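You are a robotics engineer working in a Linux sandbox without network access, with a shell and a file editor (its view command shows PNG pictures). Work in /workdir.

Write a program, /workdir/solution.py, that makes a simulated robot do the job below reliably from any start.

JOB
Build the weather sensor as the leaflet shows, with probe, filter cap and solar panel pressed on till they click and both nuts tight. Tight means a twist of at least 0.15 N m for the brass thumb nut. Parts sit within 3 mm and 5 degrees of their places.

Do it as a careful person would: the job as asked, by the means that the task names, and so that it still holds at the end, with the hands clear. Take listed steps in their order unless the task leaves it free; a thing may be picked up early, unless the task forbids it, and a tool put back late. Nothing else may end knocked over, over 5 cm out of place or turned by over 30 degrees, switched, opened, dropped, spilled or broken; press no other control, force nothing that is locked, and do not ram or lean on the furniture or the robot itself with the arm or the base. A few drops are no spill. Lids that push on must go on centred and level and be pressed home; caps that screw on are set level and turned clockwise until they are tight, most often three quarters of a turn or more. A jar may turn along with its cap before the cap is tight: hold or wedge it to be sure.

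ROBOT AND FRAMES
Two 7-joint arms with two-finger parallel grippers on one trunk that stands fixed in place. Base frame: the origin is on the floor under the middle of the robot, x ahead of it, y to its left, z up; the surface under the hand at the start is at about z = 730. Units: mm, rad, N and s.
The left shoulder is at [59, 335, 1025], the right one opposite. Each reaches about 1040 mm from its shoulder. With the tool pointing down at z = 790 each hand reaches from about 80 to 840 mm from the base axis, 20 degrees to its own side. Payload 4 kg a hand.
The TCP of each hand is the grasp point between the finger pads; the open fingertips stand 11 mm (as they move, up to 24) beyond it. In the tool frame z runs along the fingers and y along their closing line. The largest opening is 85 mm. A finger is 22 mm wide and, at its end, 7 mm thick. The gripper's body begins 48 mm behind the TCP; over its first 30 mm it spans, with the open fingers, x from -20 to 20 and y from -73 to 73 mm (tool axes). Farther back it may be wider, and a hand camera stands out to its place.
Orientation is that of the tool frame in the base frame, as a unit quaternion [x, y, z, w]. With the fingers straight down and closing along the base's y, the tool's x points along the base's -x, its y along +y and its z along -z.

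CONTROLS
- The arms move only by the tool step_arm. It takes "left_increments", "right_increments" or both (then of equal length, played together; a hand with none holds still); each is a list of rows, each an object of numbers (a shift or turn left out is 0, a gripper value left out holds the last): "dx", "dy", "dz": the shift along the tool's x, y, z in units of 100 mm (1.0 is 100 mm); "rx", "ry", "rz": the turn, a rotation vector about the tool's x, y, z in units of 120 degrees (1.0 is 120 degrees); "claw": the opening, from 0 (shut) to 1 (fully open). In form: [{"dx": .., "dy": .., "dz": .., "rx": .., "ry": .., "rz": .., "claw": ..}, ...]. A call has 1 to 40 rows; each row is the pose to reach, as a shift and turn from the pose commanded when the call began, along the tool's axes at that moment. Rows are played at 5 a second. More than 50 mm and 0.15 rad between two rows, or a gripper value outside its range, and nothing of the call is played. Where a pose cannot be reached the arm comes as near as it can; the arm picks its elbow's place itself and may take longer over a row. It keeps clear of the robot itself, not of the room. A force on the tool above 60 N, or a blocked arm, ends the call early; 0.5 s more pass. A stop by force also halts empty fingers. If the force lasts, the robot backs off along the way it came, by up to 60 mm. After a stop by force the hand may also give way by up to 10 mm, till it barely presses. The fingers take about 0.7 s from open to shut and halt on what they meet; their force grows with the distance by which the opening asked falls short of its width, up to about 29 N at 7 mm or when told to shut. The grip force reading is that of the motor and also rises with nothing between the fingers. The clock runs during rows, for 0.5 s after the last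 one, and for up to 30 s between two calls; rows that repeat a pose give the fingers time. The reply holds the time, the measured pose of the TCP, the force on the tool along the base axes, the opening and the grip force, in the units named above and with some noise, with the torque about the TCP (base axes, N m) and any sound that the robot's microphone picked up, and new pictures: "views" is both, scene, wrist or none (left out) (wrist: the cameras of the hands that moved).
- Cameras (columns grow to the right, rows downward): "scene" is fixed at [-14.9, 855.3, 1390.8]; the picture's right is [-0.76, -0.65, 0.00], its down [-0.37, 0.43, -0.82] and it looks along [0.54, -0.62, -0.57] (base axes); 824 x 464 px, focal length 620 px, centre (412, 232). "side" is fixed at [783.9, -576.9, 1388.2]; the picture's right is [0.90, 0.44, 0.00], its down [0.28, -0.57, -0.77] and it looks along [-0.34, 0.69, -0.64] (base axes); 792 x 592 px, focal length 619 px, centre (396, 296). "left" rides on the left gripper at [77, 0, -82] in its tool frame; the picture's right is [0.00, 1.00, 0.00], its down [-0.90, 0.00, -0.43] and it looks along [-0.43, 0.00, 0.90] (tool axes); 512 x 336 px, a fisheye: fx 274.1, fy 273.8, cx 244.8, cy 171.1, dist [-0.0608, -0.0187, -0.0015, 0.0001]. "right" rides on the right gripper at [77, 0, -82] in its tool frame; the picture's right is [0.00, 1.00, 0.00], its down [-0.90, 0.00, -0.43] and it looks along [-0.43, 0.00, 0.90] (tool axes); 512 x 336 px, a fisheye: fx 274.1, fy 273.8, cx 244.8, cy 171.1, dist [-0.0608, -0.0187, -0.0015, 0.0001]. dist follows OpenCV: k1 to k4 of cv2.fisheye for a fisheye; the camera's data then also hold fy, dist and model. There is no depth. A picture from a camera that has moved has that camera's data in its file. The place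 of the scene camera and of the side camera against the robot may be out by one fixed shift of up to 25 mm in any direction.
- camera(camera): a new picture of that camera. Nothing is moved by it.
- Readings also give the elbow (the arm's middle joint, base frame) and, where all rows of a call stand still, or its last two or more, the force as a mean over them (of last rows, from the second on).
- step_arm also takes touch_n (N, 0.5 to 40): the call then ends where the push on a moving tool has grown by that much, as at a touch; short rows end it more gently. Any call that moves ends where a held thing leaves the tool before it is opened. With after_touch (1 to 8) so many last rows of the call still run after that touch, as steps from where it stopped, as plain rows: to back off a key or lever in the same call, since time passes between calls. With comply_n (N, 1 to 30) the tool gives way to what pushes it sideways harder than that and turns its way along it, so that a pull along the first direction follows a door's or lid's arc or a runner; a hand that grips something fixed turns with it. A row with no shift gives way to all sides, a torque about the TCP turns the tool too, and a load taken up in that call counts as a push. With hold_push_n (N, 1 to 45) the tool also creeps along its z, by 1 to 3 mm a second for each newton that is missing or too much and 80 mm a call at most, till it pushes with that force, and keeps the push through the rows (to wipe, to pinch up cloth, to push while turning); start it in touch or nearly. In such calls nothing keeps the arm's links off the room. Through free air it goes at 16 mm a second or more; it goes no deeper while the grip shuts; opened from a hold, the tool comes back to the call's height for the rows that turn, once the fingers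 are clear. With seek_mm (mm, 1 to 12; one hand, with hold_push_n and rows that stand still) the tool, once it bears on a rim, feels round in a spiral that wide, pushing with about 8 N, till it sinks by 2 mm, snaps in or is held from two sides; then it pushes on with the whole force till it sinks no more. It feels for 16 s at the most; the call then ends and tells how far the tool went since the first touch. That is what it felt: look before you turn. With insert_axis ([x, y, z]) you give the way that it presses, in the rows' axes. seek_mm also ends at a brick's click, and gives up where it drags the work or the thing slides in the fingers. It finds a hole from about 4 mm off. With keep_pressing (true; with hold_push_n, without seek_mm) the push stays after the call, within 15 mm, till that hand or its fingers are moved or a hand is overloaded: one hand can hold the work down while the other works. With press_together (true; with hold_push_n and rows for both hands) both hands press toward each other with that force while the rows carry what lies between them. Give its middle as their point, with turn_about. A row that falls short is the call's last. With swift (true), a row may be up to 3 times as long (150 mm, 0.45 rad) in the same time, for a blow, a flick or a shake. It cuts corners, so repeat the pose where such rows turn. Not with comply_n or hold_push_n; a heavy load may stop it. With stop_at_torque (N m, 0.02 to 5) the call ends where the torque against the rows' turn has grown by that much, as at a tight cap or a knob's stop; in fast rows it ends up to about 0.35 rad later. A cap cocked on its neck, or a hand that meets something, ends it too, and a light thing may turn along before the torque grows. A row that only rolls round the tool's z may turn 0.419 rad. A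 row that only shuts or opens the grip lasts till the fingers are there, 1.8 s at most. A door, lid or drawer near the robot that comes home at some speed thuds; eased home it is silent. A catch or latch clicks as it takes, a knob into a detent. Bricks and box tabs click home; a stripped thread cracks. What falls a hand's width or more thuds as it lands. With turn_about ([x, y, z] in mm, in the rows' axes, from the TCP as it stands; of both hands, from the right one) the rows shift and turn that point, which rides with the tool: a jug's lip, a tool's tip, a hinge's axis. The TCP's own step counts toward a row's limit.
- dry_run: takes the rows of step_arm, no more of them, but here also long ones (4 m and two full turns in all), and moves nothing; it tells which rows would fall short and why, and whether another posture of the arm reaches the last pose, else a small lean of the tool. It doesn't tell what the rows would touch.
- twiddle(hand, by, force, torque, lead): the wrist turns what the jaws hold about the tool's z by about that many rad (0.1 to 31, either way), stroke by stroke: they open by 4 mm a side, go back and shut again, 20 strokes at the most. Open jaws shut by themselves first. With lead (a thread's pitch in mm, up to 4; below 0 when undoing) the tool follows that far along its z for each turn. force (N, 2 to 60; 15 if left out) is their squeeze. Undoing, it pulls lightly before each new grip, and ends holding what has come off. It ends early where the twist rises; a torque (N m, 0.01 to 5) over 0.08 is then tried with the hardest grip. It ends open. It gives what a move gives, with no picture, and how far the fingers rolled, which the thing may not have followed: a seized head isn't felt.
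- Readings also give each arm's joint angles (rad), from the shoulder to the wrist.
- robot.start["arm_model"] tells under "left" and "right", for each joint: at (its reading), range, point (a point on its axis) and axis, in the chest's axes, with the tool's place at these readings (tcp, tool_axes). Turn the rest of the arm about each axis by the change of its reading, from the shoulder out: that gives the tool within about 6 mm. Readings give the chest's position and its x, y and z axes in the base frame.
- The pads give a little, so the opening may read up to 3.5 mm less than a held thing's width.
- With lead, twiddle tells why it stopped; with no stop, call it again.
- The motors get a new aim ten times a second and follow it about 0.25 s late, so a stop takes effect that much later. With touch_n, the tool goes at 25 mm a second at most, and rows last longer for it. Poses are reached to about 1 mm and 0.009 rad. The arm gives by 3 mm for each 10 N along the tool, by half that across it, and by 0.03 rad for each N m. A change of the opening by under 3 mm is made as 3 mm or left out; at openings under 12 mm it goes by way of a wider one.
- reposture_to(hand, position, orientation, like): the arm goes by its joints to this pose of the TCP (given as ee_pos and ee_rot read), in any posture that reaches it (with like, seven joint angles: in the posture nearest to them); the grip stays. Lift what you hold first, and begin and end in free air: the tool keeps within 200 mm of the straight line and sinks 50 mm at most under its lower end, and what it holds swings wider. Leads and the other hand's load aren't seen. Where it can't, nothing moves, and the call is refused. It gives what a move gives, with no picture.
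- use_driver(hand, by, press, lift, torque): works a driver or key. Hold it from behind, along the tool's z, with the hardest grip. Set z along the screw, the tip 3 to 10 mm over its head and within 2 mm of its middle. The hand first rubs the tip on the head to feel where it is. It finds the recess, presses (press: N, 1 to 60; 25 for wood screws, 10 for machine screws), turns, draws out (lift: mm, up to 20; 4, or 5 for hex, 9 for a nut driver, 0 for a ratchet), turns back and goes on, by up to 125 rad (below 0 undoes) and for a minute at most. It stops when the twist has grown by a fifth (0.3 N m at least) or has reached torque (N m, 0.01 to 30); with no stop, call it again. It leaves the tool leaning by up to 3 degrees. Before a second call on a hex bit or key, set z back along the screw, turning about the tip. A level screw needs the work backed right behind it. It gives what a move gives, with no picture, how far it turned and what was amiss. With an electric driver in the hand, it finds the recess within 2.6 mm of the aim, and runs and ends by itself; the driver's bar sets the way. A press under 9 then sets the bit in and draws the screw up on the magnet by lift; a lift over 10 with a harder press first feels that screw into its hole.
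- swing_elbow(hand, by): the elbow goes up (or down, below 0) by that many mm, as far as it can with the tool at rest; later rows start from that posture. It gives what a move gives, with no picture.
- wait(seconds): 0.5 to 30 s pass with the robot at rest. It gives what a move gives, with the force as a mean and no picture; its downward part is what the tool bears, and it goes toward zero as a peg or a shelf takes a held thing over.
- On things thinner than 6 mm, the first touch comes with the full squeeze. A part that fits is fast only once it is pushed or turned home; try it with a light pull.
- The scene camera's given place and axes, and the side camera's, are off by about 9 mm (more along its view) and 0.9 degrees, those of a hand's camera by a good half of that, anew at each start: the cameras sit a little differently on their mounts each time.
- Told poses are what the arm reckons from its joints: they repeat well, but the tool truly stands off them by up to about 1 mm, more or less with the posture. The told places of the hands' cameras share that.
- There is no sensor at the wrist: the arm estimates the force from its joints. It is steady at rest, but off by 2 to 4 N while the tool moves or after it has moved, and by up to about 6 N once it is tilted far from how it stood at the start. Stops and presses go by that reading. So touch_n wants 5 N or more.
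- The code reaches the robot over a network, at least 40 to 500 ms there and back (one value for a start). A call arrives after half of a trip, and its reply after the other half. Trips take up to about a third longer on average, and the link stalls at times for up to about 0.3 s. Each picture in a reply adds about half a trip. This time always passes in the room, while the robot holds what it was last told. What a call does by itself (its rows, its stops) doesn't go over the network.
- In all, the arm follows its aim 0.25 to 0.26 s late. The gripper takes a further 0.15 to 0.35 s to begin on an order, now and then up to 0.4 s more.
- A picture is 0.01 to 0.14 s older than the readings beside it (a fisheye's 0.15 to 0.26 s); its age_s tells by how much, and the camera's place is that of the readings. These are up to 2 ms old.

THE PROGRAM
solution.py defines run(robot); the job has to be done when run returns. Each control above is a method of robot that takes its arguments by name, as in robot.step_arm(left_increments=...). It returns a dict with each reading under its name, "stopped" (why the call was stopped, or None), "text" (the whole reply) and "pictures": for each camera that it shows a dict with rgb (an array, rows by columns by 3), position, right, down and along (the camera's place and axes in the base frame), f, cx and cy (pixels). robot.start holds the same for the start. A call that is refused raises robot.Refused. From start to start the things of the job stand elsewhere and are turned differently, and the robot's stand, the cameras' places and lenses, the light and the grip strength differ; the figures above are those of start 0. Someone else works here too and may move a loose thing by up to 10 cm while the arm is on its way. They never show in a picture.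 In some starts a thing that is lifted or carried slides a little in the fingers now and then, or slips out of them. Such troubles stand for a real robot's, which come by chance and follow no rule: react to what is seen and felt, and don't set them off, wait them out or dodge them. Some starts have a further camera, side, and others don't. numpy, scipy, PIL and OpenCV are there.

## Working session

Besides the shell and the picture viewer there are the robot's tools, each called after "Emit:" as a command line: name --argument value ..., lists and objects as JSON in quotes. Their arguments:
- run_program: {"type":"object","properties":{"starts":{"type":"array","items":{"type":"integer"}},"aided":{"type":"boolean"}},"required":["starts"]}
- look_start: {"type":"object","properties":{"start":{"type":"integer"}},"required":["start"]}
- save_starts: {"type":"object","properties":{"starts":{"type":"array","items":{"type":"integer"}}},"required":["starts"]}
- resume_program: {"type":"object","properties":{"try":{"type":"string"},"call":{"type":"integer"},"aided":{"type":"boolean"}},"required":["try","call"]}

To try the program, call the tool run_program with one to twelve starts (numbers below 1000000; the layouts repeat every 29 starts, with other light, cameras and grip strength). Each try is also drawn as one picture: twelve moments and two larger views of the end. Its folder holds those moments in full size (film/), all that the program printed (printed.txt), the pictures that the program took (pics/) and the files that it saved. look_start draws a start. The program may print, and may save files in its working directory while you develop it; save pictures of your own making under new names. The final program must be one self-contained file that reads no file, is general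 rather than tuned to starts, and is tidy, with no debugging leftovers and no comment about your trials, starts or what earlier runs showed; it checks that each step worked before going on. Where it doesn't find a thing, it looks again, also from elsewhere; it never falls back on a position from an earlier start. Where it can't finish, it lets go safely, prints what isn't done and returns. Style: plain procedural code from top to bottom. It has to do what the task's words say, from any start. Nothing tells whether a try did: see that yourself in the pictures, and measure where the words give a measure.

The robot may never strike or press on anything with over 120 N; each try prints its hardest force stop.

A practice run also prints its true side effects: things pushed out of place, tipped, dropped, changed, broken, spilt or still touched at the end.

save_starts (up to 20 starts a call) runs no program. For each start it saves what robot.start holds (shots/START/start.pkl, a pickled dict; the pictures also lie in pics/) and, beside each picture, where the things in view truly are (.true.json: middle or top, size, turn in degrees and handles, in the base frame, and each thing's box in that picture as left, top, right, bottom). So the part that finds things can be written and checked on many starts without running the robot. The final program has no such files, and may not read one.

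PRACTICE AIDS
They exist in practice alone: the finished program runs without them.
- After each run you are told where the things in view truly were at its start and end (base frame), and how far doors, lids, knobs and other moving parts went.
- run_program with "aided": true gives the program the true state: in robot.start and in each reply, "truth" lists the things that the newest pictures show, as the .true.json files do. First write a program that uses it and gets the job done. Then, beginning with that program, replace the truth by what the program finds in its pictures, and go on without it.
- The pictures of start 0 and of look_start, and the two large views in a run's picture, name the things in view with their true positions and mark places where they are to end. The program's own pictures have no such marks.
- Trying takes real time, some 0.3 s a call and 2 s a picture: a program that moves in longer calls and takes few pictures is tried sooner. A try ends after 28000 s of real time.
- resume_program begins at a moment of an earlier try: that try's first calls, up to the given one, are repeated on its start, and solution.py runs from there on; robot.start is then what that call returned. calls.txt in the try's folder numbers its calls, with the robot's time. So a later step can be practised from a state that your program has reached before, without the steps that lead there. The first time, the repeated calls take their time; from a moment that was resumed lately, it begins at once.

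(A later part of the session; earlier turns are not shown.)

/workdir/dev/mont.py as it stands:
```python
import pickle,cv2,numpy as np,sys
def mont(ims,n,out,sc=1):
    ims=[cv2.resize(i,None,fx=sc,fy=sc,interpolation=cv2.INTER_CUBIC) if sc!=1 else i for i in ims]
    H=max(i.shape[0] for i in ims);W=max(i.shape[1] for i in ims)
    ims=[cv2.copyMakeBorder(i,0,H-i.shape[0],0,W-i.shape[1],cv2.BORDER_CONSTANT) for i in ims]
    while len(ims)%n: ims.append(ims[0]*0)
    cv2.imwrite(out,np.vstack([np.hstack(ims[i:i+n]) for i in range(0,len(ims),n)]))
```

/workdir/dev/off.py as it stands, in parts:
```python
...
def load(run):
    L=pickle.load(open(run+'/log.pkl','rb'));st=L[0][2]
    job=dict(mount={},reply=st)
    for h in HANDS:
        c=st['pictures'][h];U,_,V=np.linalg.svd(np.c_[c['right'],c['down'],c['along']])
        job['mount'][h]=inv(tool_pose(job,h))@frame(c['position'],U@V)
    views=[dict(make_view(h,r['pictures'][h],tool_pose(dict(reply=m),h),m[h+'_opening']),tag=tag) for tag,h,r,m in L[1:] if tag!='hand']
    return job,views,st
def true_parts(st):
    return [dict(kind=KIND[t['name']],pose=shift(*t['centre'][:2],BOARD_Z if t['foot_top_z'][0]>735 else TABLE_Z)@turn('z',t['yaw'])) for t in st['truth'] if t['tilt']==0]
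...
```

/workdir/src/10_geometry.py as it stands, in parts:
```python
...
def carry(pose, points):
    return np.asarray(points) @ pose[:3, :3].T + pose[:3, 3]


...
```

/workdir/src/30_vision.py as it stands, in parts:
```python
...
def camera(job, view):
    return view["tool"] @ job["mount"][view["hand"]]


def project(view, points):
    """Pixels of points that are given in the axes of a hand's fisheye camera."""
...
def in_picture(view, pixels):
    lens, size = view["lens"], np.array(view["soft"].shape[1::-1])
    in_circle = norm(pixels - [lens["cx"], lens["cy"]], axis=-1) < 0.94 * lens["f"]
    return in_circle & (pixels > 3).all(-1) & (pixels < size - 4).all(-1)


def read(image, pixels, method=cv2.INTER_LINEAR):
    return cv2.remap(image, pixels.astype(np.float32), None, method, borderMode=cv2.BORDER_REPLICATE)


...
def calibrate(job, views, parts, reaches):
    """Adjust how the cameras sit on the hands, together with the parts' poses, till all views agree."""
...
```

```bash
cd /workdir && cat src/30_vision.py src/50_motion.py dev/off.py dev/t1.py dev/board0.py
```

```text
# ---------------------------------------------------------------- fitting shapes to pictures


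def ramp(values, low, high):
    return np.clip((values - low) / (high - low), 0, 1)


def colour_maps(soft):
    """For each pixel, how much it looks like each of COLOURS, whatever the camera's cast and brightness."""
    pixels = soft[:200:3, 70:440:3].reshape(-1, 3)
    level = np.median(pixels.max(1))
    greys = pixels[(pixels.min(1) > 0.72 * pixels.max(1)) & (pixels.max(1) > 0.6 * level) & (pixels.max(1) < 250)]
    if len(greys) > 100:
        cast = np.median(greys / greys.mean(1, keepdims=True), axis=0)
        soft = soft / cast
    red, green, blue = soft.transpose(2, 0, 1)
    total, value = soft.sum(2) + 25, soft.max(2)
    warm, teal = (red - blue) / total, (green - (red + blue) / 2) / total
    dark = ramp(value / level, 0.72, 0.52) * ramp((green - red) / total, 0.085, 0.05) * ramp(warm, 0.13, 0.07)
    return np.dstack([dark, ramp(warm, -0.1, -0.17) * ramp(teal, 0.04, 0.015), ramp(warm, 0.1, 0.18),
                      ramp(abs(warm), 0.1, 0.05) * ramp(value / level, 0.5, 0.75)]).astype(np.float32)


def make_view(hand, picture, tool, opening):
    soft = cv2.GaussianBlur(picture["rgb"].astype(np.float32), (0, 0), 0.7)
    return dict(hand=hand, lens=picture, tool=tool, opening=round(opening), soft=soft, colours=colour_maps(soft),
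                load=None)


def camera(job, view):
    return view["tool"] @ job["mount"][view["hand"]]


def project(view, points):
    """Pixels of points that are given in the axes of a hand's fisheye camera."""
    lens = view["lens"]
    across = np.hypot(points[..., 0], points[..., 1]) + 1e-9
    theta = np.arctan2(across, points[..., 2])
    scale = theta * np.polyval([*lens["dist"][::-1], 1], np.minimum(theta, 1.3) ** 2) / across
    return points[..., :2] * scale[..., None] * [lens["f"], lens["fy"]] + [lens["cx"], lens["cy"]]


def in_picture(view, pixels):
    lens, size = view["lens"], np.array(view["soft"].shape[1::-1])
    in_circle = norm(pixels - [lens["cx"], lens["cy"]], axis=-1) < 0.94 * lens["f"]
    return in_circle & (pixels > 3).all(-1) & (pixels < size - 4).all(-1)


def read(image, pixels, method=cv2.INTER_LINEAR):
    return cv2.remap(image, pixels.astype(np.float32), None, method, borderMode=cv2.BORDER_REPLICATE)


def hidden(planes, eye, points):
    """Whether the line from the eye to each point passes through one of the pieces."""
    at_eye = (planes[..., :3] @ eye - planes[..., 3] + 0.15)[..., None]
    at_point = planes[..., :3] @ points.T - planes[..., 3:] + 0.15
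    crossing = at_eye / (at_eye - at_point + 1e-12)
    enters = np.where(at_eye > 0, np.where(at_point > 0, 2, crossing), 0).max(1)
    leaves = np.where((at_eye <= 0) & (at_point > 0), crossing, 1).min(1)
    return (enters < leaves).any(0)


def in_sight(job, view, points, parts):
    """Whether each point is in the picture and neither the hand, its load nor one of parts covers it."""
    lens_pose = camera(job, view)
    eye, centre = lens_pose[:3, 3], points.mean(0)
    spread = norm(points - centre, axis=1).max()
    planes = [moved_planes(view["tool"], hand_shape(view["opening"])["planes"][:-1]) + [0, 0, 0, 1.0]]
    for part in parts + ([view["load"]] if view["load"] else []):
        off_line = norm(np.cross(middle(part) - eye, unit(centre - eye)))
        if off_line < spread + SHAPES[part["kind"]]["radius"]:
            planes.append(moved_planes(part["pose"], SHAPES[part["kind"]]["planes"]))
    return in_picture(view, project(view, carry(inv(lens_pose), points))) & ~hidden(np.vstack(planes), eye, points)


def visible_edges(job, view, part, others):
    """The edge points of a part, in its own axes, that a view should show."""
    form = SHAPES[part["kind"]]
    eye = carry(inv(part["pose"]), camera(job, view)[:3, 3])
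    edges = [form["edges"]]
    for solid in form["rounds"]:
        toward, radius = eye[:2] - solid["at"], solid["halves"][0][0]
        for side in (-1, 1) if norm(toward) > 2 * radius else ():
            around = math.atan2(toward[1], toward[0]) + side * math.acos(radius / norm(toward))
            at = solid["at"] + radius * np.array([math.cos(around), math.sin(around)])
            foreshortened = form["gap"] * norm(eye) / norm(toward)
            edges.append(dotted(np.r_[at, solid["z"][0]], np.r_[at, solid["z"][1]], foreshortened))
    edges = np.vstack(edges)
    return edges[in_sight(job, view, carry(part["pose"], edges[:, :3]), others + [part])]


def find_edges(view, to_camera, edges, reach):
    """For each edge point: its pixel, its normal, how far along that the picture has an edge, and how clearly."""
    pixels = project(view, carry(to_camera, edges[:, :3]))
    along = unit(project(view, carry(to_camera, edges[:, :3] + 0.1 * edges[:, 3:])) - pixels)
    normals = along[:, ::-1] * [1, -1]
    offsets = np.arange(-reach - 1, reach + 1.01, 0.5)
    lines = pixels[:, None] + offsets[:, None] * normals[:, None]
    before, centre, after = (read(view["soft"], lines + k * along[:, None], cv2.INTER_CUBIC) for k in (-1, 0, 1))
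    profile = (before + centre + after) / 3
    slope = norm(profile[:, 2:] - profile[:, :-2], axis=2)
    left, peak, right = slope[:, :-2], slope[:, 1:-1], slope[:, 2:]
    square_on = peak ** 2 / (peak ** 2 + norm(after - before, axis=2)[:, 2:-2] ** 2 + 1e-6)
    clarity = square_on * peak ** 2 / (peak ** 2 + 8 ** 2) * (peak >= left) * (peak > right)
    offsets = offsets[2:-2]
    best = np.arange(len(edges)), (clarity * peak ** 0.25 * np.exp(-0.5 * (offsets / reach) ** 2)).argmax(1)
    fraction = np.clip((left - right)[best] / ((left - 2 * peak + right)[best] - 1e-6), -1, 1)
    return pixels, normals, offsets[best[1]] + fraction / 4, clarity[best]


def edge_equations(job, view, part, edges, reach):
    """Weighted equations (slopes, misses) for the small step of a part that lays its edges on the picture's."""
    to_camera = inv(camera(job, view)) @ part["pose"]
    pixels, normals, misses, clarity = find_edges(view, to_camera, edges, reach)
    points = edges[:, :3]
    motions = np.stack([np.broadcast_to(a, points.shape) for a in np.eye(3)] + [np.cross(a, points) for a in np.eye(3)])
    slopes = ((project(view, carry(to_camera, points + 1e-4 * motions)) - pixels) * normals).sum(2).T / 1e-4
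    weight = np.sqrt(clarity) / (1 + (3 * misses / reach) ** 2) / 0.5
    return slopes * weight[:, None], misses * weight


def adjoint(pose):
    """Turns a small step in a pose's own axes into the same step in the axes that the pose is given in."""
    axes = pose[:3, :3]
    return np.block([[axes, np.cross(pose[:3, 3], axes.T).T], [np.zeros((3, 3)), axes]])


def fit(job, views, part, others, freedom, reaches=(6, 4, 3, 2, 2), axes=None):
    """Refine a part's pose. Freedom is how far it may be off, along and about the axes (the base's, by default)."""
    part = dict(part)
    pivot = frame(middle(part), np.eye(3) if axes is None else axes)
    local, step = inv(pivot) @ part["pose"], np.zeros(6)
    for count, reach in enumerate(reaches):
        if count % 3 == 0:
            sights = [(view, visible_edges(job, view, part, others)) for view in views]
        normal, pull = np.diag(1 / np.square(freedom)), -step / np.square(freedom)
        for view, edges in sights:
            if len(edges):
                slopes, misses = edge_equations(job, view, part, edges, reach)
                slopes = slopes @ adjoint(inv(local))
                normal, pull = normal + slopes.T @ slopes, pull + slopes.T @ misses
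        step = step + np.linalg.solve(normal, pull)
        part["pose"] = pivot @ from_step(step) @ local
    return part


def support(job, views, part, others):
    """The share, from 0 to 1, of a part's edges that the views show where its pose puts them."""
    found = []
    for view in views:
        edges = visible_edges(job, view, part, others)
        if len(edges):
            _, _, misses, clarity = find_edges(view, inv(camera(job, view)) @ part["pose"], edges, 1.5)
            found.extend(clarity * np.exp(-0.5 * (misses / 0.8) ** 2))
    return sum(found) / max(len(found), 20)


def calibrate(job, views, parts, reaches):
    """Adjust how the cameras sit on the hands, together with the parts' poses, till all views agree."""
    hands = list(HANDS)
    freedom = np.concatenate([[5, 5, 5, 0.02, 0.02, 0.02]] * 2 + [[20, 20, 3, 0.05, 0.05, 0.2]] * len(parts))
    for reach in reaches:
        normal, pull = np.diag(1 / freedom ** 2), np.zeros(len(freedom))
        for index, part in enumerate(parts):
            own = np.arange(6) + 12 + 6 * index
            if part["kind"] in ("board", "foot"):
                lifted = part["pose"][2, 3] - (TABLE_Z if part["kind"] == "board" else BOARD_Z)
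                stiffness = 1 / np.square([0.05, 0.0005, 0.0005])
                normal[own[2:5], own[2:5]] += stiffness
                pull[own[2:5]] -= stiffness * [lifted, part["pose"][2, 1], -part["pose"][2, 0]]
            for view in views:
                edges = visible_edges(job, view, part, [other for other in parts if other is not part])
                edges = edges[norm(carry(part["pose"], edges[:, :3]) - camera(job, view)[:3, 3], axis=1) < 450]
                if len(edges):
                    slopes, misses = edge_equations(job, view, part, edges, reach)
                    slopes = np.c_[-slopes @ adjoint(inv(part["pose"]) @ camera(job, view)), slopes]
                    both = np.r_[np.arange(6) + 6 * hands.index(view["hand"]), own]
                    normal[np.ix_(both, both)] += slopes.T @ slopes
                    pull[both] += slopes.T @ misses
        steps = np.linalg.solve(normal, pull).reshape(-1, 6)
        for hand, step in zip(hands, steps):
            job["mount"][hand] = job["mount"][hand] @ from_step(step)
        for part, step in zip(parts, steps[2:]):
            part["pose"] = part["pose"] @ from_step(step)


# ---------------------------------------------------------------- the arms

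HANDS = {"left": 1, "right": -1}
UPPER_ARM, FOREARM, WRIST_TO_TCP = 420.8, 314.4, 309.5
TRAVEL_Z = TABLE_Z + 185


def shoulder(job, hand):
    points = np.array(job["robot"].start["arm_model"][hand]["point"])
    return np.r_[points[0, :2], points[1, 2]] + job["robot"].start["chest position"]


def arm_frame(job, hand, at, pointing):
    """With the elbow up: the first six joint angles, and the tool's axes where the seventh is zero."""
    wrist = at - WRIST_TO_TCP * pointing - shoulder(job, hand)
    span, bearing = norm(wrist), math.atan2(wrist[1], wrist[0])
    bend = math.acos(np.clip((span ** 2 - UPPER_ARM ** 2 - FOREARM ** 2) / (2 * UPPER_ARM * FOREARM), -1, 1))
    dip = math.acos(wrist[2] / span) - math.atan2(FOREARM * math.sin(bend), UPPER_ARM + FOREARM * math.cos(bend))
    forearm = turn("z", math.degrees(bearing)) @ turn("y", math.degrees(dip + bend))
    x, y, z = pointing @ forearm[:3, :3]
    twist, flex = math.atan2(y, x), math.atan2(math.hypot(x, y), z)
    axes = forearm @ turn("z", math.degrees(twist)) @ turn("y", math.degrees(flex)) @ turn("z", 180)
    return [-HANDS[hand] * bearing, dip, 0.0, bend, HANDS[hand] * twist, flex], axes


def posture(job, hand, tool):
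    joints, axes = arm_frame(job, hand, tool[:3, 3], tool[:3, 2])
    return np.array(joints + [HANDS[hand] * math.radians(heading(axes.T @ tool))])


def stance(job, hand, at, roll, pointing=-UP, least_bend=0.55):
    """The tool pose at a point with the seventh joint at roll, leaning outward as far as the reach asks."""
    at = np.array(at, float)
    outward = unit((at - shoulder(job, hand)) * [1, 1, 0])
    for lean in np.arange(0, 1.2, 0.01):
        joints, axes = arm_frame(job, hand, at, unit(pointing + lean * outward))
        if joints[3] >= least_bend:
            break
    return frame(at) @ axes @ turn("z", HANDS[hand] * math.degrees(roll))


def tool_pose(job, hand):
    reply = job["reply"]
    return frame(reply[hand + "_ee_pos"], Rotation.from_quat(reply[hand + "_ee_rot"]).as_matrix())


def play(job, hand, poses, opening=None, **options):
    """Send the tool through poses, one row each, and keep track of the pose that is commanded."""
    rows = []
    for pose in poses:
        step = to_step(inv(job["aim"][hand]) @ pose) / np.repeat([100, math.radians(120)], 3)
        rows.append(dict(zip(("dx", "dy", "dz", "rx", "ry", "rz"), step.tolist())))
    if opening is not None:
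        rows[0]["claw"] = float(np.clip(opening / 85, 0, 1))
    reply = job["reply"] = job["robot"].step_arm(**{hand + "_increments": rows}, **options)
    off = to_step(inv(poses[-1]) @ tool_pose(job, hand))
    strayed = norm(off[:3]) > 2.5 or norm(off[3:]) > 0.02 or "out of reach" in reply["text"]
    job["aim"][hand] = tool_pose(job, hand) if reply["stopped"] or strayed else poses[-1]
    return reply


def between(start, end, pace=45.0):
    """Poses along a straight line, the end included, that are no further apart than a row may be."""
    step = to_step(inv(start) @ end)
    count = max(1, math.ceil(norm(step[:3]) / pace), math.ceil(norm(step[3:]) / 0.145))
    return [start @ from_step(step * (i + 1) / count) for i in range(count)]


def move(job, hand, way, pace=45.0, rest=0, views="none", **options):
    """Move along straight lines through the poses of way, in as many calls as it takes."""
    poses = []
    for start, end in zip([job["aim"][hand]] + way, way):
        poses += between(start, end, pace)
    poses += poses[-1:] * rest
    while poses:
        turned = [norm(to_step(inv(job["aim"][hand]) @ pose)[3:]) > 2.8 for pose in poses[:40]]
        count = turned.index(True) if any(turned) else len(turned)
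        now, poses = poses[:count], poses[count:]
        if play(job, hand, now, views="none" if poses else views, **options)["stopped"]:
            break
    return job["reply"]


def route(job, hand, goal):
    """A way to goal: up, across above everything on the table, and down."""
    start = job["aim"][hand]
    a, b = start[:3, 3], goal[:3, 3]
    ends = posture(job, hand, start), posture(job, hand, goal)
    least_bend = min(0.55, ends[0][3], ends[1][3])
    roll = job["reply"][hand + "_joint angles"][6]
    ends[0][6] += 2 * math.pi * round((roll - ends[0][6]) / (2 * math.pi))
    high_a, high_b = (np.r_[p[:2], max(p[2], TRAVEL_Z)] for p in (a, b))
    dense = []
    for first, last, share_from, share_to in ((a, high_a, 0, 0), (high_a, high_b, 0, 1), (high_b, b, 1, 1)):
        for part in np.linspace(0, 1, 100 if share_to > share_from else 16)[1:]:
            share = share_from + part * (share_to - share_from)
            pointing = unit((1 - share) * start[:3, 2] + share * goal[:3, 2])
            roll = (1 - share) * ends[0][6] + share * ends[1][6]
            dense.append(stance(job, hand, first + part * (last - first), roll, pointing, least_bend - 0.01))
    way = [start]
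    for pose, following in zip(dense, dense[1:] + [goal]):
        if len(between(way[-1], following)) > 1:
            way.append(pose)
    return way[1:] + [goal]


def rest_pose(job, hand, roll):
    return stance(job, hand, shoulder(job, hand) + [320, 40 * HANDS[hand], -10], roll)


def reposture(job, hand, goal):
    job["reply"] = job["robot"].reposture_to(
        hand=hand, position=goal[:3, 3].tolist(), orientation=Rotation.from_matrix(goal[:3, :3]).as_quat().tolist(),
        like=posture(job, hand, goal).tolist())
    job["aim"][hand] = tool_pose(job, hand) if job["reply"]["stopped"] else goal


import os;os.environ['OPENBLAS_NUM_THREADS']='1'
import glob,pickle,time,sys
exec(''.join(open(f).read() for f in sorted(glob.glob('/workdir/src/*.py'))))
cv2.setNumThreads(1)
sys.path.insert(0,'/workdir/dev')
from mont import mont
np.set_printoptions(suppress=True,linewidth=200)
KIND={'shield foot':'foot','louvre plate':'plate','shield roof':'roof','humidity probe':'probe','filter cap':'cap','louvre spacer':'spacer','brass thumb nut':'nut','solar panel':'panel'}
def load(run):
    L=pickle.load(open(run+'/log.pkl','rb'));st=L[0][2]
    job=dict(mount={},reply=st)
    for h in HANDS:
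        c=st['pictures'][h];U,_,V=np.linalg.svd(np.c_[c['right'],c['down'],c['along']])
        job['mount'][h]=inv(tool_pose(job,h))@frame(c['position'],U@V)
    views=[dict(make_view(h,r['pictures'][h],tool_pose(dict(reply=m),h),m[h+'_opening']),tag=tag) for tag,h,r,m in L[1:] if tag!='hand']
    return job,views,st
def true_parts(st):
    return [dict(kind=KIND[t['name']],pose=shift(*t['centre'][:2],BOARD_Z if t['foot_top_z'][0]>735 else TABLE_Z)@turn('z',t['yaw'])) for t in st['truth'] if t['tilt']==0]
def draw(job,view,parts,others=None,size=None,pad=12,sc=2,dots=True):
    U=[]
    for p in parts:
        e=visible_edges(job,view,p,[o for o in (parts if others is None else others) if o is not p])
        U.append(project(view,carry(inv(camera(job,view))@p['pose'],e[:,:3])))
    U=np.vstack(U);x0=y0=0;im=view['lens']['rgb'][:,:,::-1]
    if size and len(U):
        c=(U.min(0)+U.max(0))/2;r=np.ptp(U,axis=0).max()/2+pad
        x0,y0=np.maximum(c-r,0).astype(int);x1,y1=(c+r).astype(int);im=im[y0:y1,x0:x1];sc=size/(2*r+1)
    im=cv2.resize(np.ascontiguousarray(im),None,fx=sc,fy=sc,interpolation=cv2.INTER_CUBIC)
    for p in U if dots else (): cv2.circle(im,tuple((((p-[x0,y0]+.5)*sc-.5)*16).astype(int)),14,(0,0,255),-1,cv2.LINE_AA,4)
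    return im
exec(open('/workdir/dev/off.py').read())
ims=[]
for run in ['runs/006_start49','runs/006_start37']:
    job,views,st=load(run);P=true_parts(st)
    t=time.time();calibrate(job,views,[p for p in P if p['kind'] in('foot','plate','roof')],(10,8,6,4,3,2,2));print(time.time()-t)
    print({h:job['mount'][h][:3,3].round(2) for h in HANDS})
    b=dict(kind='board',pose=shift(615,85,TABLE_Z));b=fit(job,views,b,P,[20,20,.01,1e-5,1e-5,.02],(14,10,6,4,3,2));print(b['pose'][:3,3],heading(b['pose']))
    v=views[6 if run[-1]=='9' else 3]
    ims+=[draw(job,v,P+[b],sc=1.8),cv2.resize((v['colours'][...,[1,0,2]]*255).astype(np.uint8),None,fx=1.8,fy=1.8)]
mont(ims,2,'tmp/a.png')
MOUNT=frame([77,0,-82],np.array([[0,1,0],[-.9025,0,-.4307],[-.4307,0,.9025]]).T)
def project(pic,v):
    r=np.hypot(v[...,0],v[...,1])+1e-9;th=np.arctan2(r,v[...,2]);k=pic['dist'];t2=np.minimum(th,1.3)**2
    s=th*(1+t2*(k[0]+t2*(k[1]+t2*(k[2]+t2*k[3]))))/r
    return np.stack([pic['cx']+pic['f']*s*v[...,0],pic['cy']+pic['fy']*s*v[...,1]],-1).astype(np.float32)
def board(d):
    x,y=np.meshgrid(np.arange(200,1100,4),np.arange(-800,900,4),indexing='ij');P=np.stack([x,y,x*0+741],-1);tot=0
    for h in HANDS:
        pic=d['pictures'][h];C=tool_pose(dict(reply=d),h)@MOUNT;u=project(pic,carry(inv(C),P))
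        c=pic['rgb'].astype(np.float32);b=((c[...,2]-c[...,0])/(c.sum(2)+20)>.12)&(c[...,2]>1.15*c[...,1])
        tot=np.maximum(tot,cv2.remap(b.astype(np.float32),u[...,0],u[...,1],1))
    s=cv2.GaussianBlur(cv2.blur(tot,(210,80)),(0,0),2);return P[np.unravel_index(s.argmax(),s.shape)]
```

```bash
cd /workdir && sed -n '/^def reposture/,$p' solution.py; cat dev/mont.py; ls runs/006_start30; cat runs/006_start30/calls.txt | head -30
```

```text
def reposture(job, hand, goal):
    job["reply"] = job["robot"].reposture_to(
        hand=hand, position=goal[:3, 3].tolist(), orientation=Rotation.from_matrix(goal[:3, :3]).as_quat().tolist(),
        like=posture(job, hand, goal).tolist())
    job["aim"][hand] = tool_pose(job, hand) if job["reply"]["stopped"] else goal


MOUNT=frame([77,0,-82],np.array([[0,1,0],[-.9025,0,-.4307],[-.4307,0,.9025]]).T)
def project(pic,v):
    r=np.hypot(v[...,0],v[...,1])+1e-9;th=np.arctan2(r,v[...,2]);k=pic['dist'];t2=np.minimum(th,1.3)**2
    s=th*(1+t2*(k[0]+t2*(k[1]+t2*(k[2]+t2*k[3]))))/r
    return np.stack([pic['cx']+pic['f']*s*v[...,0],pic['cy']+pic['fy']*s*v[...,1]],-1).astype(np.float32)
def board(d):
    x,y=np.meshgrid(np.arange(200,1100,4),np.arange(-800,900,4),indexing='ij');P=np.stack([x,y,x*0+741],-1);tot=0
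    for h in HANDS:
        pic=d['pictures'][h];C=tool_pose(dict(reply=d),h)@MOUNT;u=project(pic,carry(inv(C),P))
        c=pic['rgb'].astype(np.float32);b=((c[...,2]-c[...,0])/(c.sum(2)+20)>.12)&(c[...,2]>1.15*c[...,1])
        tot=np.maximum(tot,cv2.remap(b.astype(np.float32),u[...,0],u[...,1],1))
    s=cv2.GaussianBlur(cv2.blur(tot,(210,80)),(0,0),2);return P[np.unravel_index(s.argmax(),s.shape)]
import pickle,time
def extra(r): return [l for l in r['text'].split('\n') if not l.startswith(('left_','right_','chest','time')) and 'joints allow' not in l]
def run(robot):
    job=dict(robot=robot,reply=robot.start);job['aim']={h:tool_pose(job,h) for h in HANDS}
    log=[('start','left',robot.start,robot.start)]
    def look(h,g,tag):
        r=move(job,h,route(job,h,g),rest=1,views='wrist');log.append((tag,h,r,r))
        if extra(r):print(tag,h,g[:3,3].round(),extra(r))
    for h in HANDS:
        g=rest_pose(job,h,2.3);reposture(job,h,g)
        if extra(job['reply']) or np.abs(job['reply'][h+'_joint angles']-posture(job,h,g)).max()>.3:print(h,job['reply']['text'])
    B=np.r_[board(robot.start)[:2],930]
    for h,V in (('right',[(-110,-300,2.4,0),(-110,-110,2.2,0),(0,-200,1.2,0),(0,-140,0.3,.3),(0,-310,0,.3)]),('left',[(-110,330,2.4,0),(-110,60,2.2,0),(0,190,1.2,0),(0,40,0.3,.3),(0,330,0,.3)])):
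        for u,v,roll,lean in V:
            look(h,stance(job,h,B+[u,v,0],roll,unit(np.array([lean,0,-1]))),'survey')
        if h=='right':move(job,h,route(job,h,rest_pose(job,h,0)))
    pickle.dump(log,open('log.pkl','wb'))
import pickle,cv2,numpy as np,sys
def mont(ims,n,out,sc=1):
    ims=[cv2.resize(i,None,fx=sc,fy=sc,interpolation=cv2.INTER_CUBIC) if sc!=1 else i for i in ims]
    H=max(i.shape[0] for i in ims);W=max(i.shape[1] for i in ims)
    ims=[cv2.copyMakeBorder(i,0,H-i.shape[0],0,W-i.shape[1],cv2.BORDER_CONSTANT) for i in ims]
    while len(ims)%n: ims.append(ims[0]*0)
    cv2.imwrite(out,np.vstack([np.hstack(ims[i:i+n]) for i in range(0,len(ims),n)]))
calls.txt
film
film.png
log.pkl
pics
printed.txt
solution.py
1 2.2 s reposture_to
2 4.5 s reposture_to
3 6.5 s step_arm
4 8.5 s step_arm
5 11.2 s step_arm
6 13.2 s step_arm
7 15.1 s step_arm
8 17.4 s step_arm
9 19.2 s step_arm
10 21.4 s step_arm
11 24.1 s step_arm
12 26.0 s step_arm
13 28.2 s step_arm
```

View /workdir/start0/pics/000_side.png

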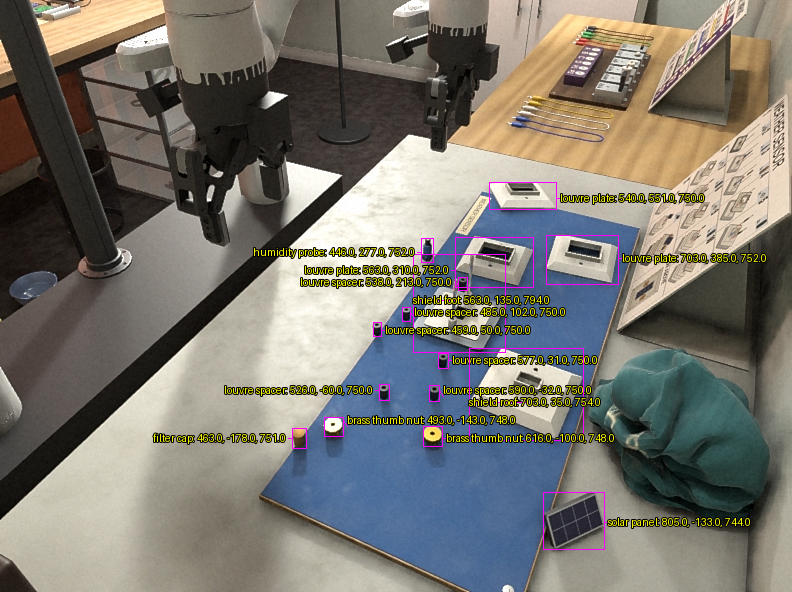

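View /workdir/tmp/a.png

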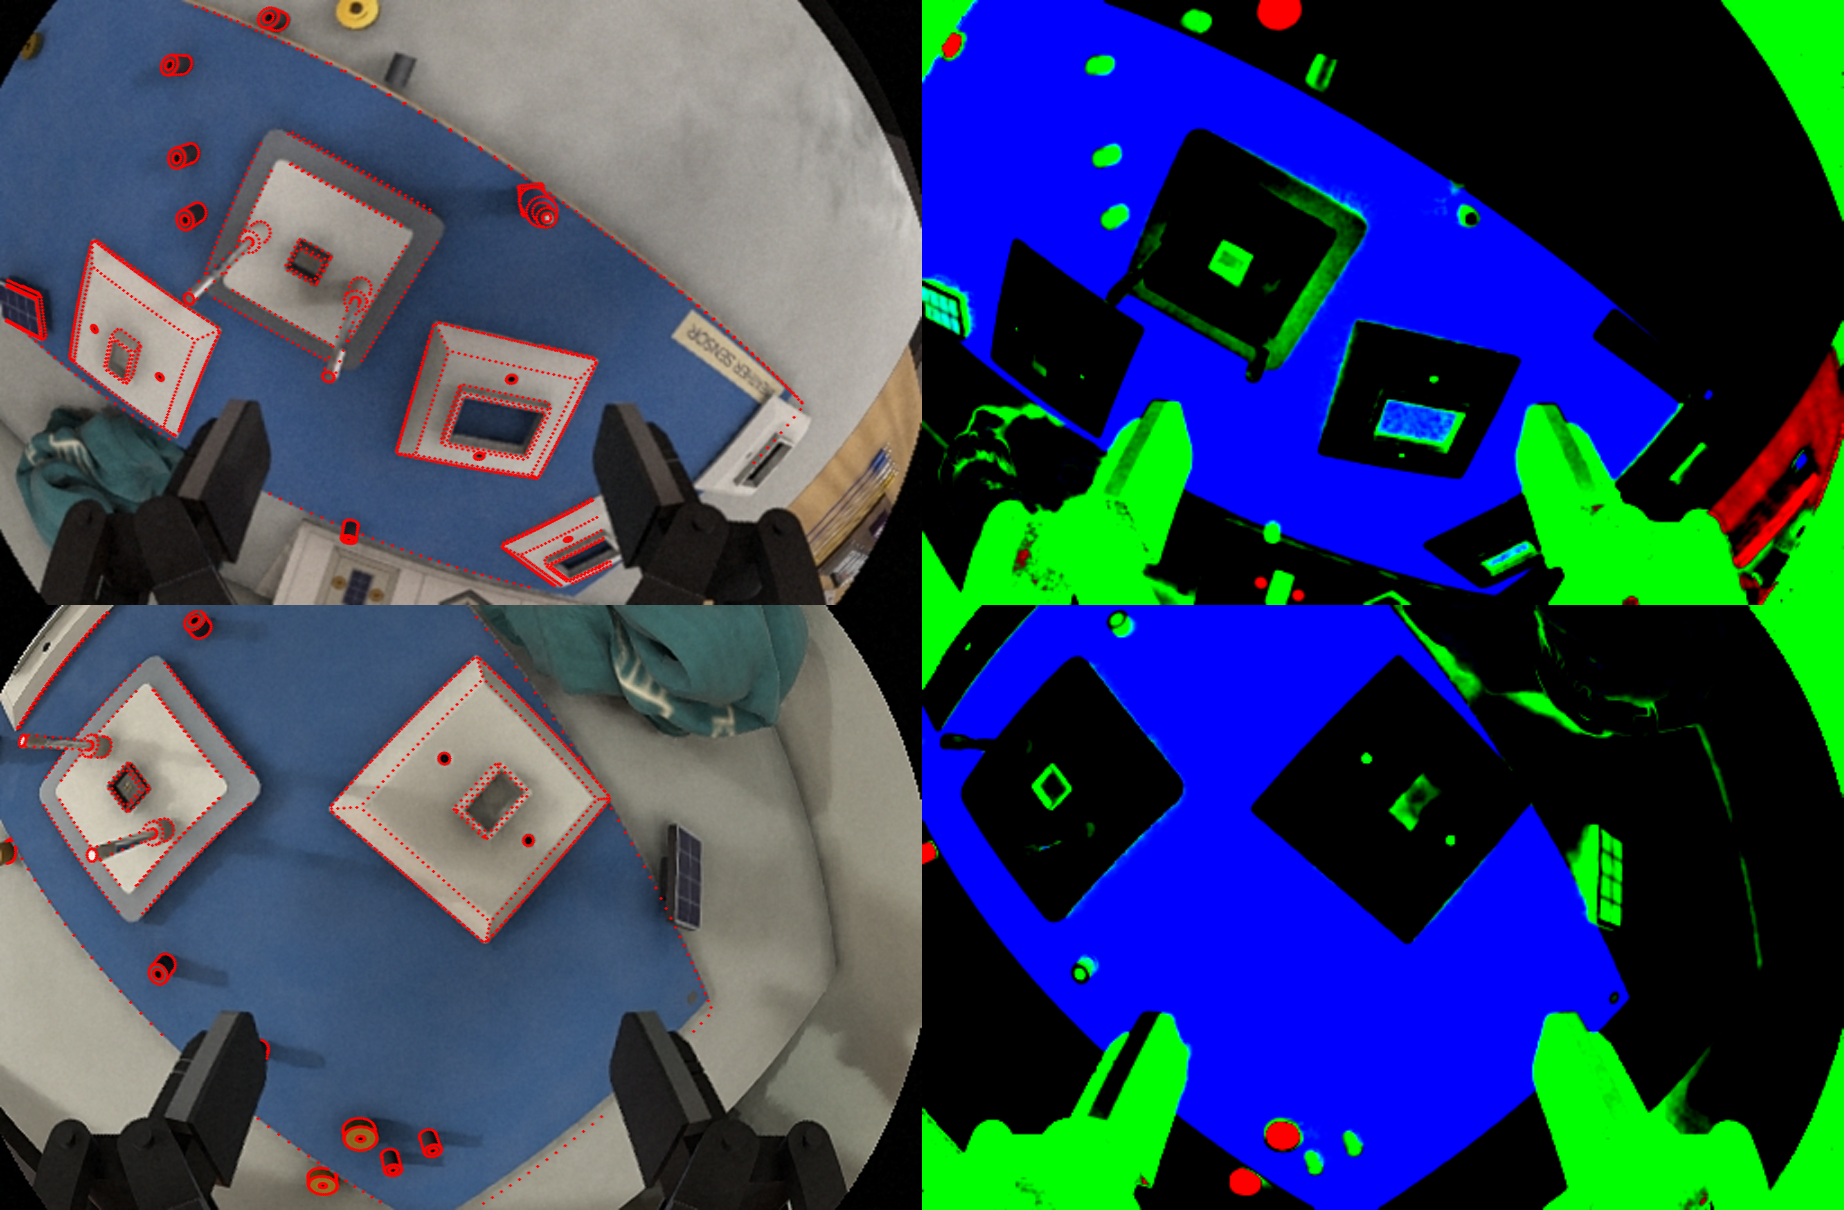

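```bash
cd /workdir && cat > dev/t2.py <<'E'
exec(open('/workdir/dev/off.py').read())
ims=[]
for run in sorted(glob.glob('runs/006_*'))[:8]:
    job,views,st=load(run);P=true_parts(st)
    big=[p for p in P if p['kind'] in('foot','plate','roof')]
    calibrate(job,views,big,(10,8,6,4,3,2,2))
    x,y=np.meshgrid(np.arange(350,1000,1.),np.arange(-450,750,1.),indexing='ij');G=np.stack([x,y,x*0+BOARD_Z],-1)
    tot=0;W=0;rgb=0
    for v in views:
        C=camera(job,v);L=carry(inv(C),G);u=project(v,L);w=in_picture(v,u)*(u[...,1]<215)/norm(L,axis=2)**6
        tot=tot+w*read(v['colours'][...,1],u);W=W+w;rgb=rgb+w[...,None]*read(v['soft'],u)
    b=tot/(W+1e-30);rgb=rgb/(W[...,None]+1e-30)
    f=[p for p in big if p['kind']=='foot'][0]['pose']
    bl=rgb[...,2]-rgb[...,0]
    px=np.gradient(np.percentile(bl,75,axis=1));py=np.gradient(np.percentile(bl,85,axis=0))
    print(run,f[:3,3].round(1),350+px.argmax(),350+px.argmin(),-450+py.argmax(),-450+py.argmin())
    ims.append(rgb[::-1,::-1,::-1].astype(np.uint8))
mont(ims[:6],2,'tmp/a.png',.7)
E
python dev/t2.py
```

```text
runs/006_start30 [612.8  34.5 740.8] 510 834 -363 437
runs/006_start32 [716.8 158.7 740.8] 511 831 -262 534
runs/006_start34 [563.7 135.4 740.8] 462 781 -262 531
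runs/006_start37 [563.5  85.9 740.7] 461 781 -314 483
runs/006_start38 [613.8  85.3 740.8] 512 830 -311 483
runs/006_start41 [663.9 235.7 740.7] 562 881 -163 632
runs/006_start42 [562.6 185.  740.7] 460 780 -213 582
runs/006_start45 [563.8  84.8 740.8] 462 780 -312 482
```

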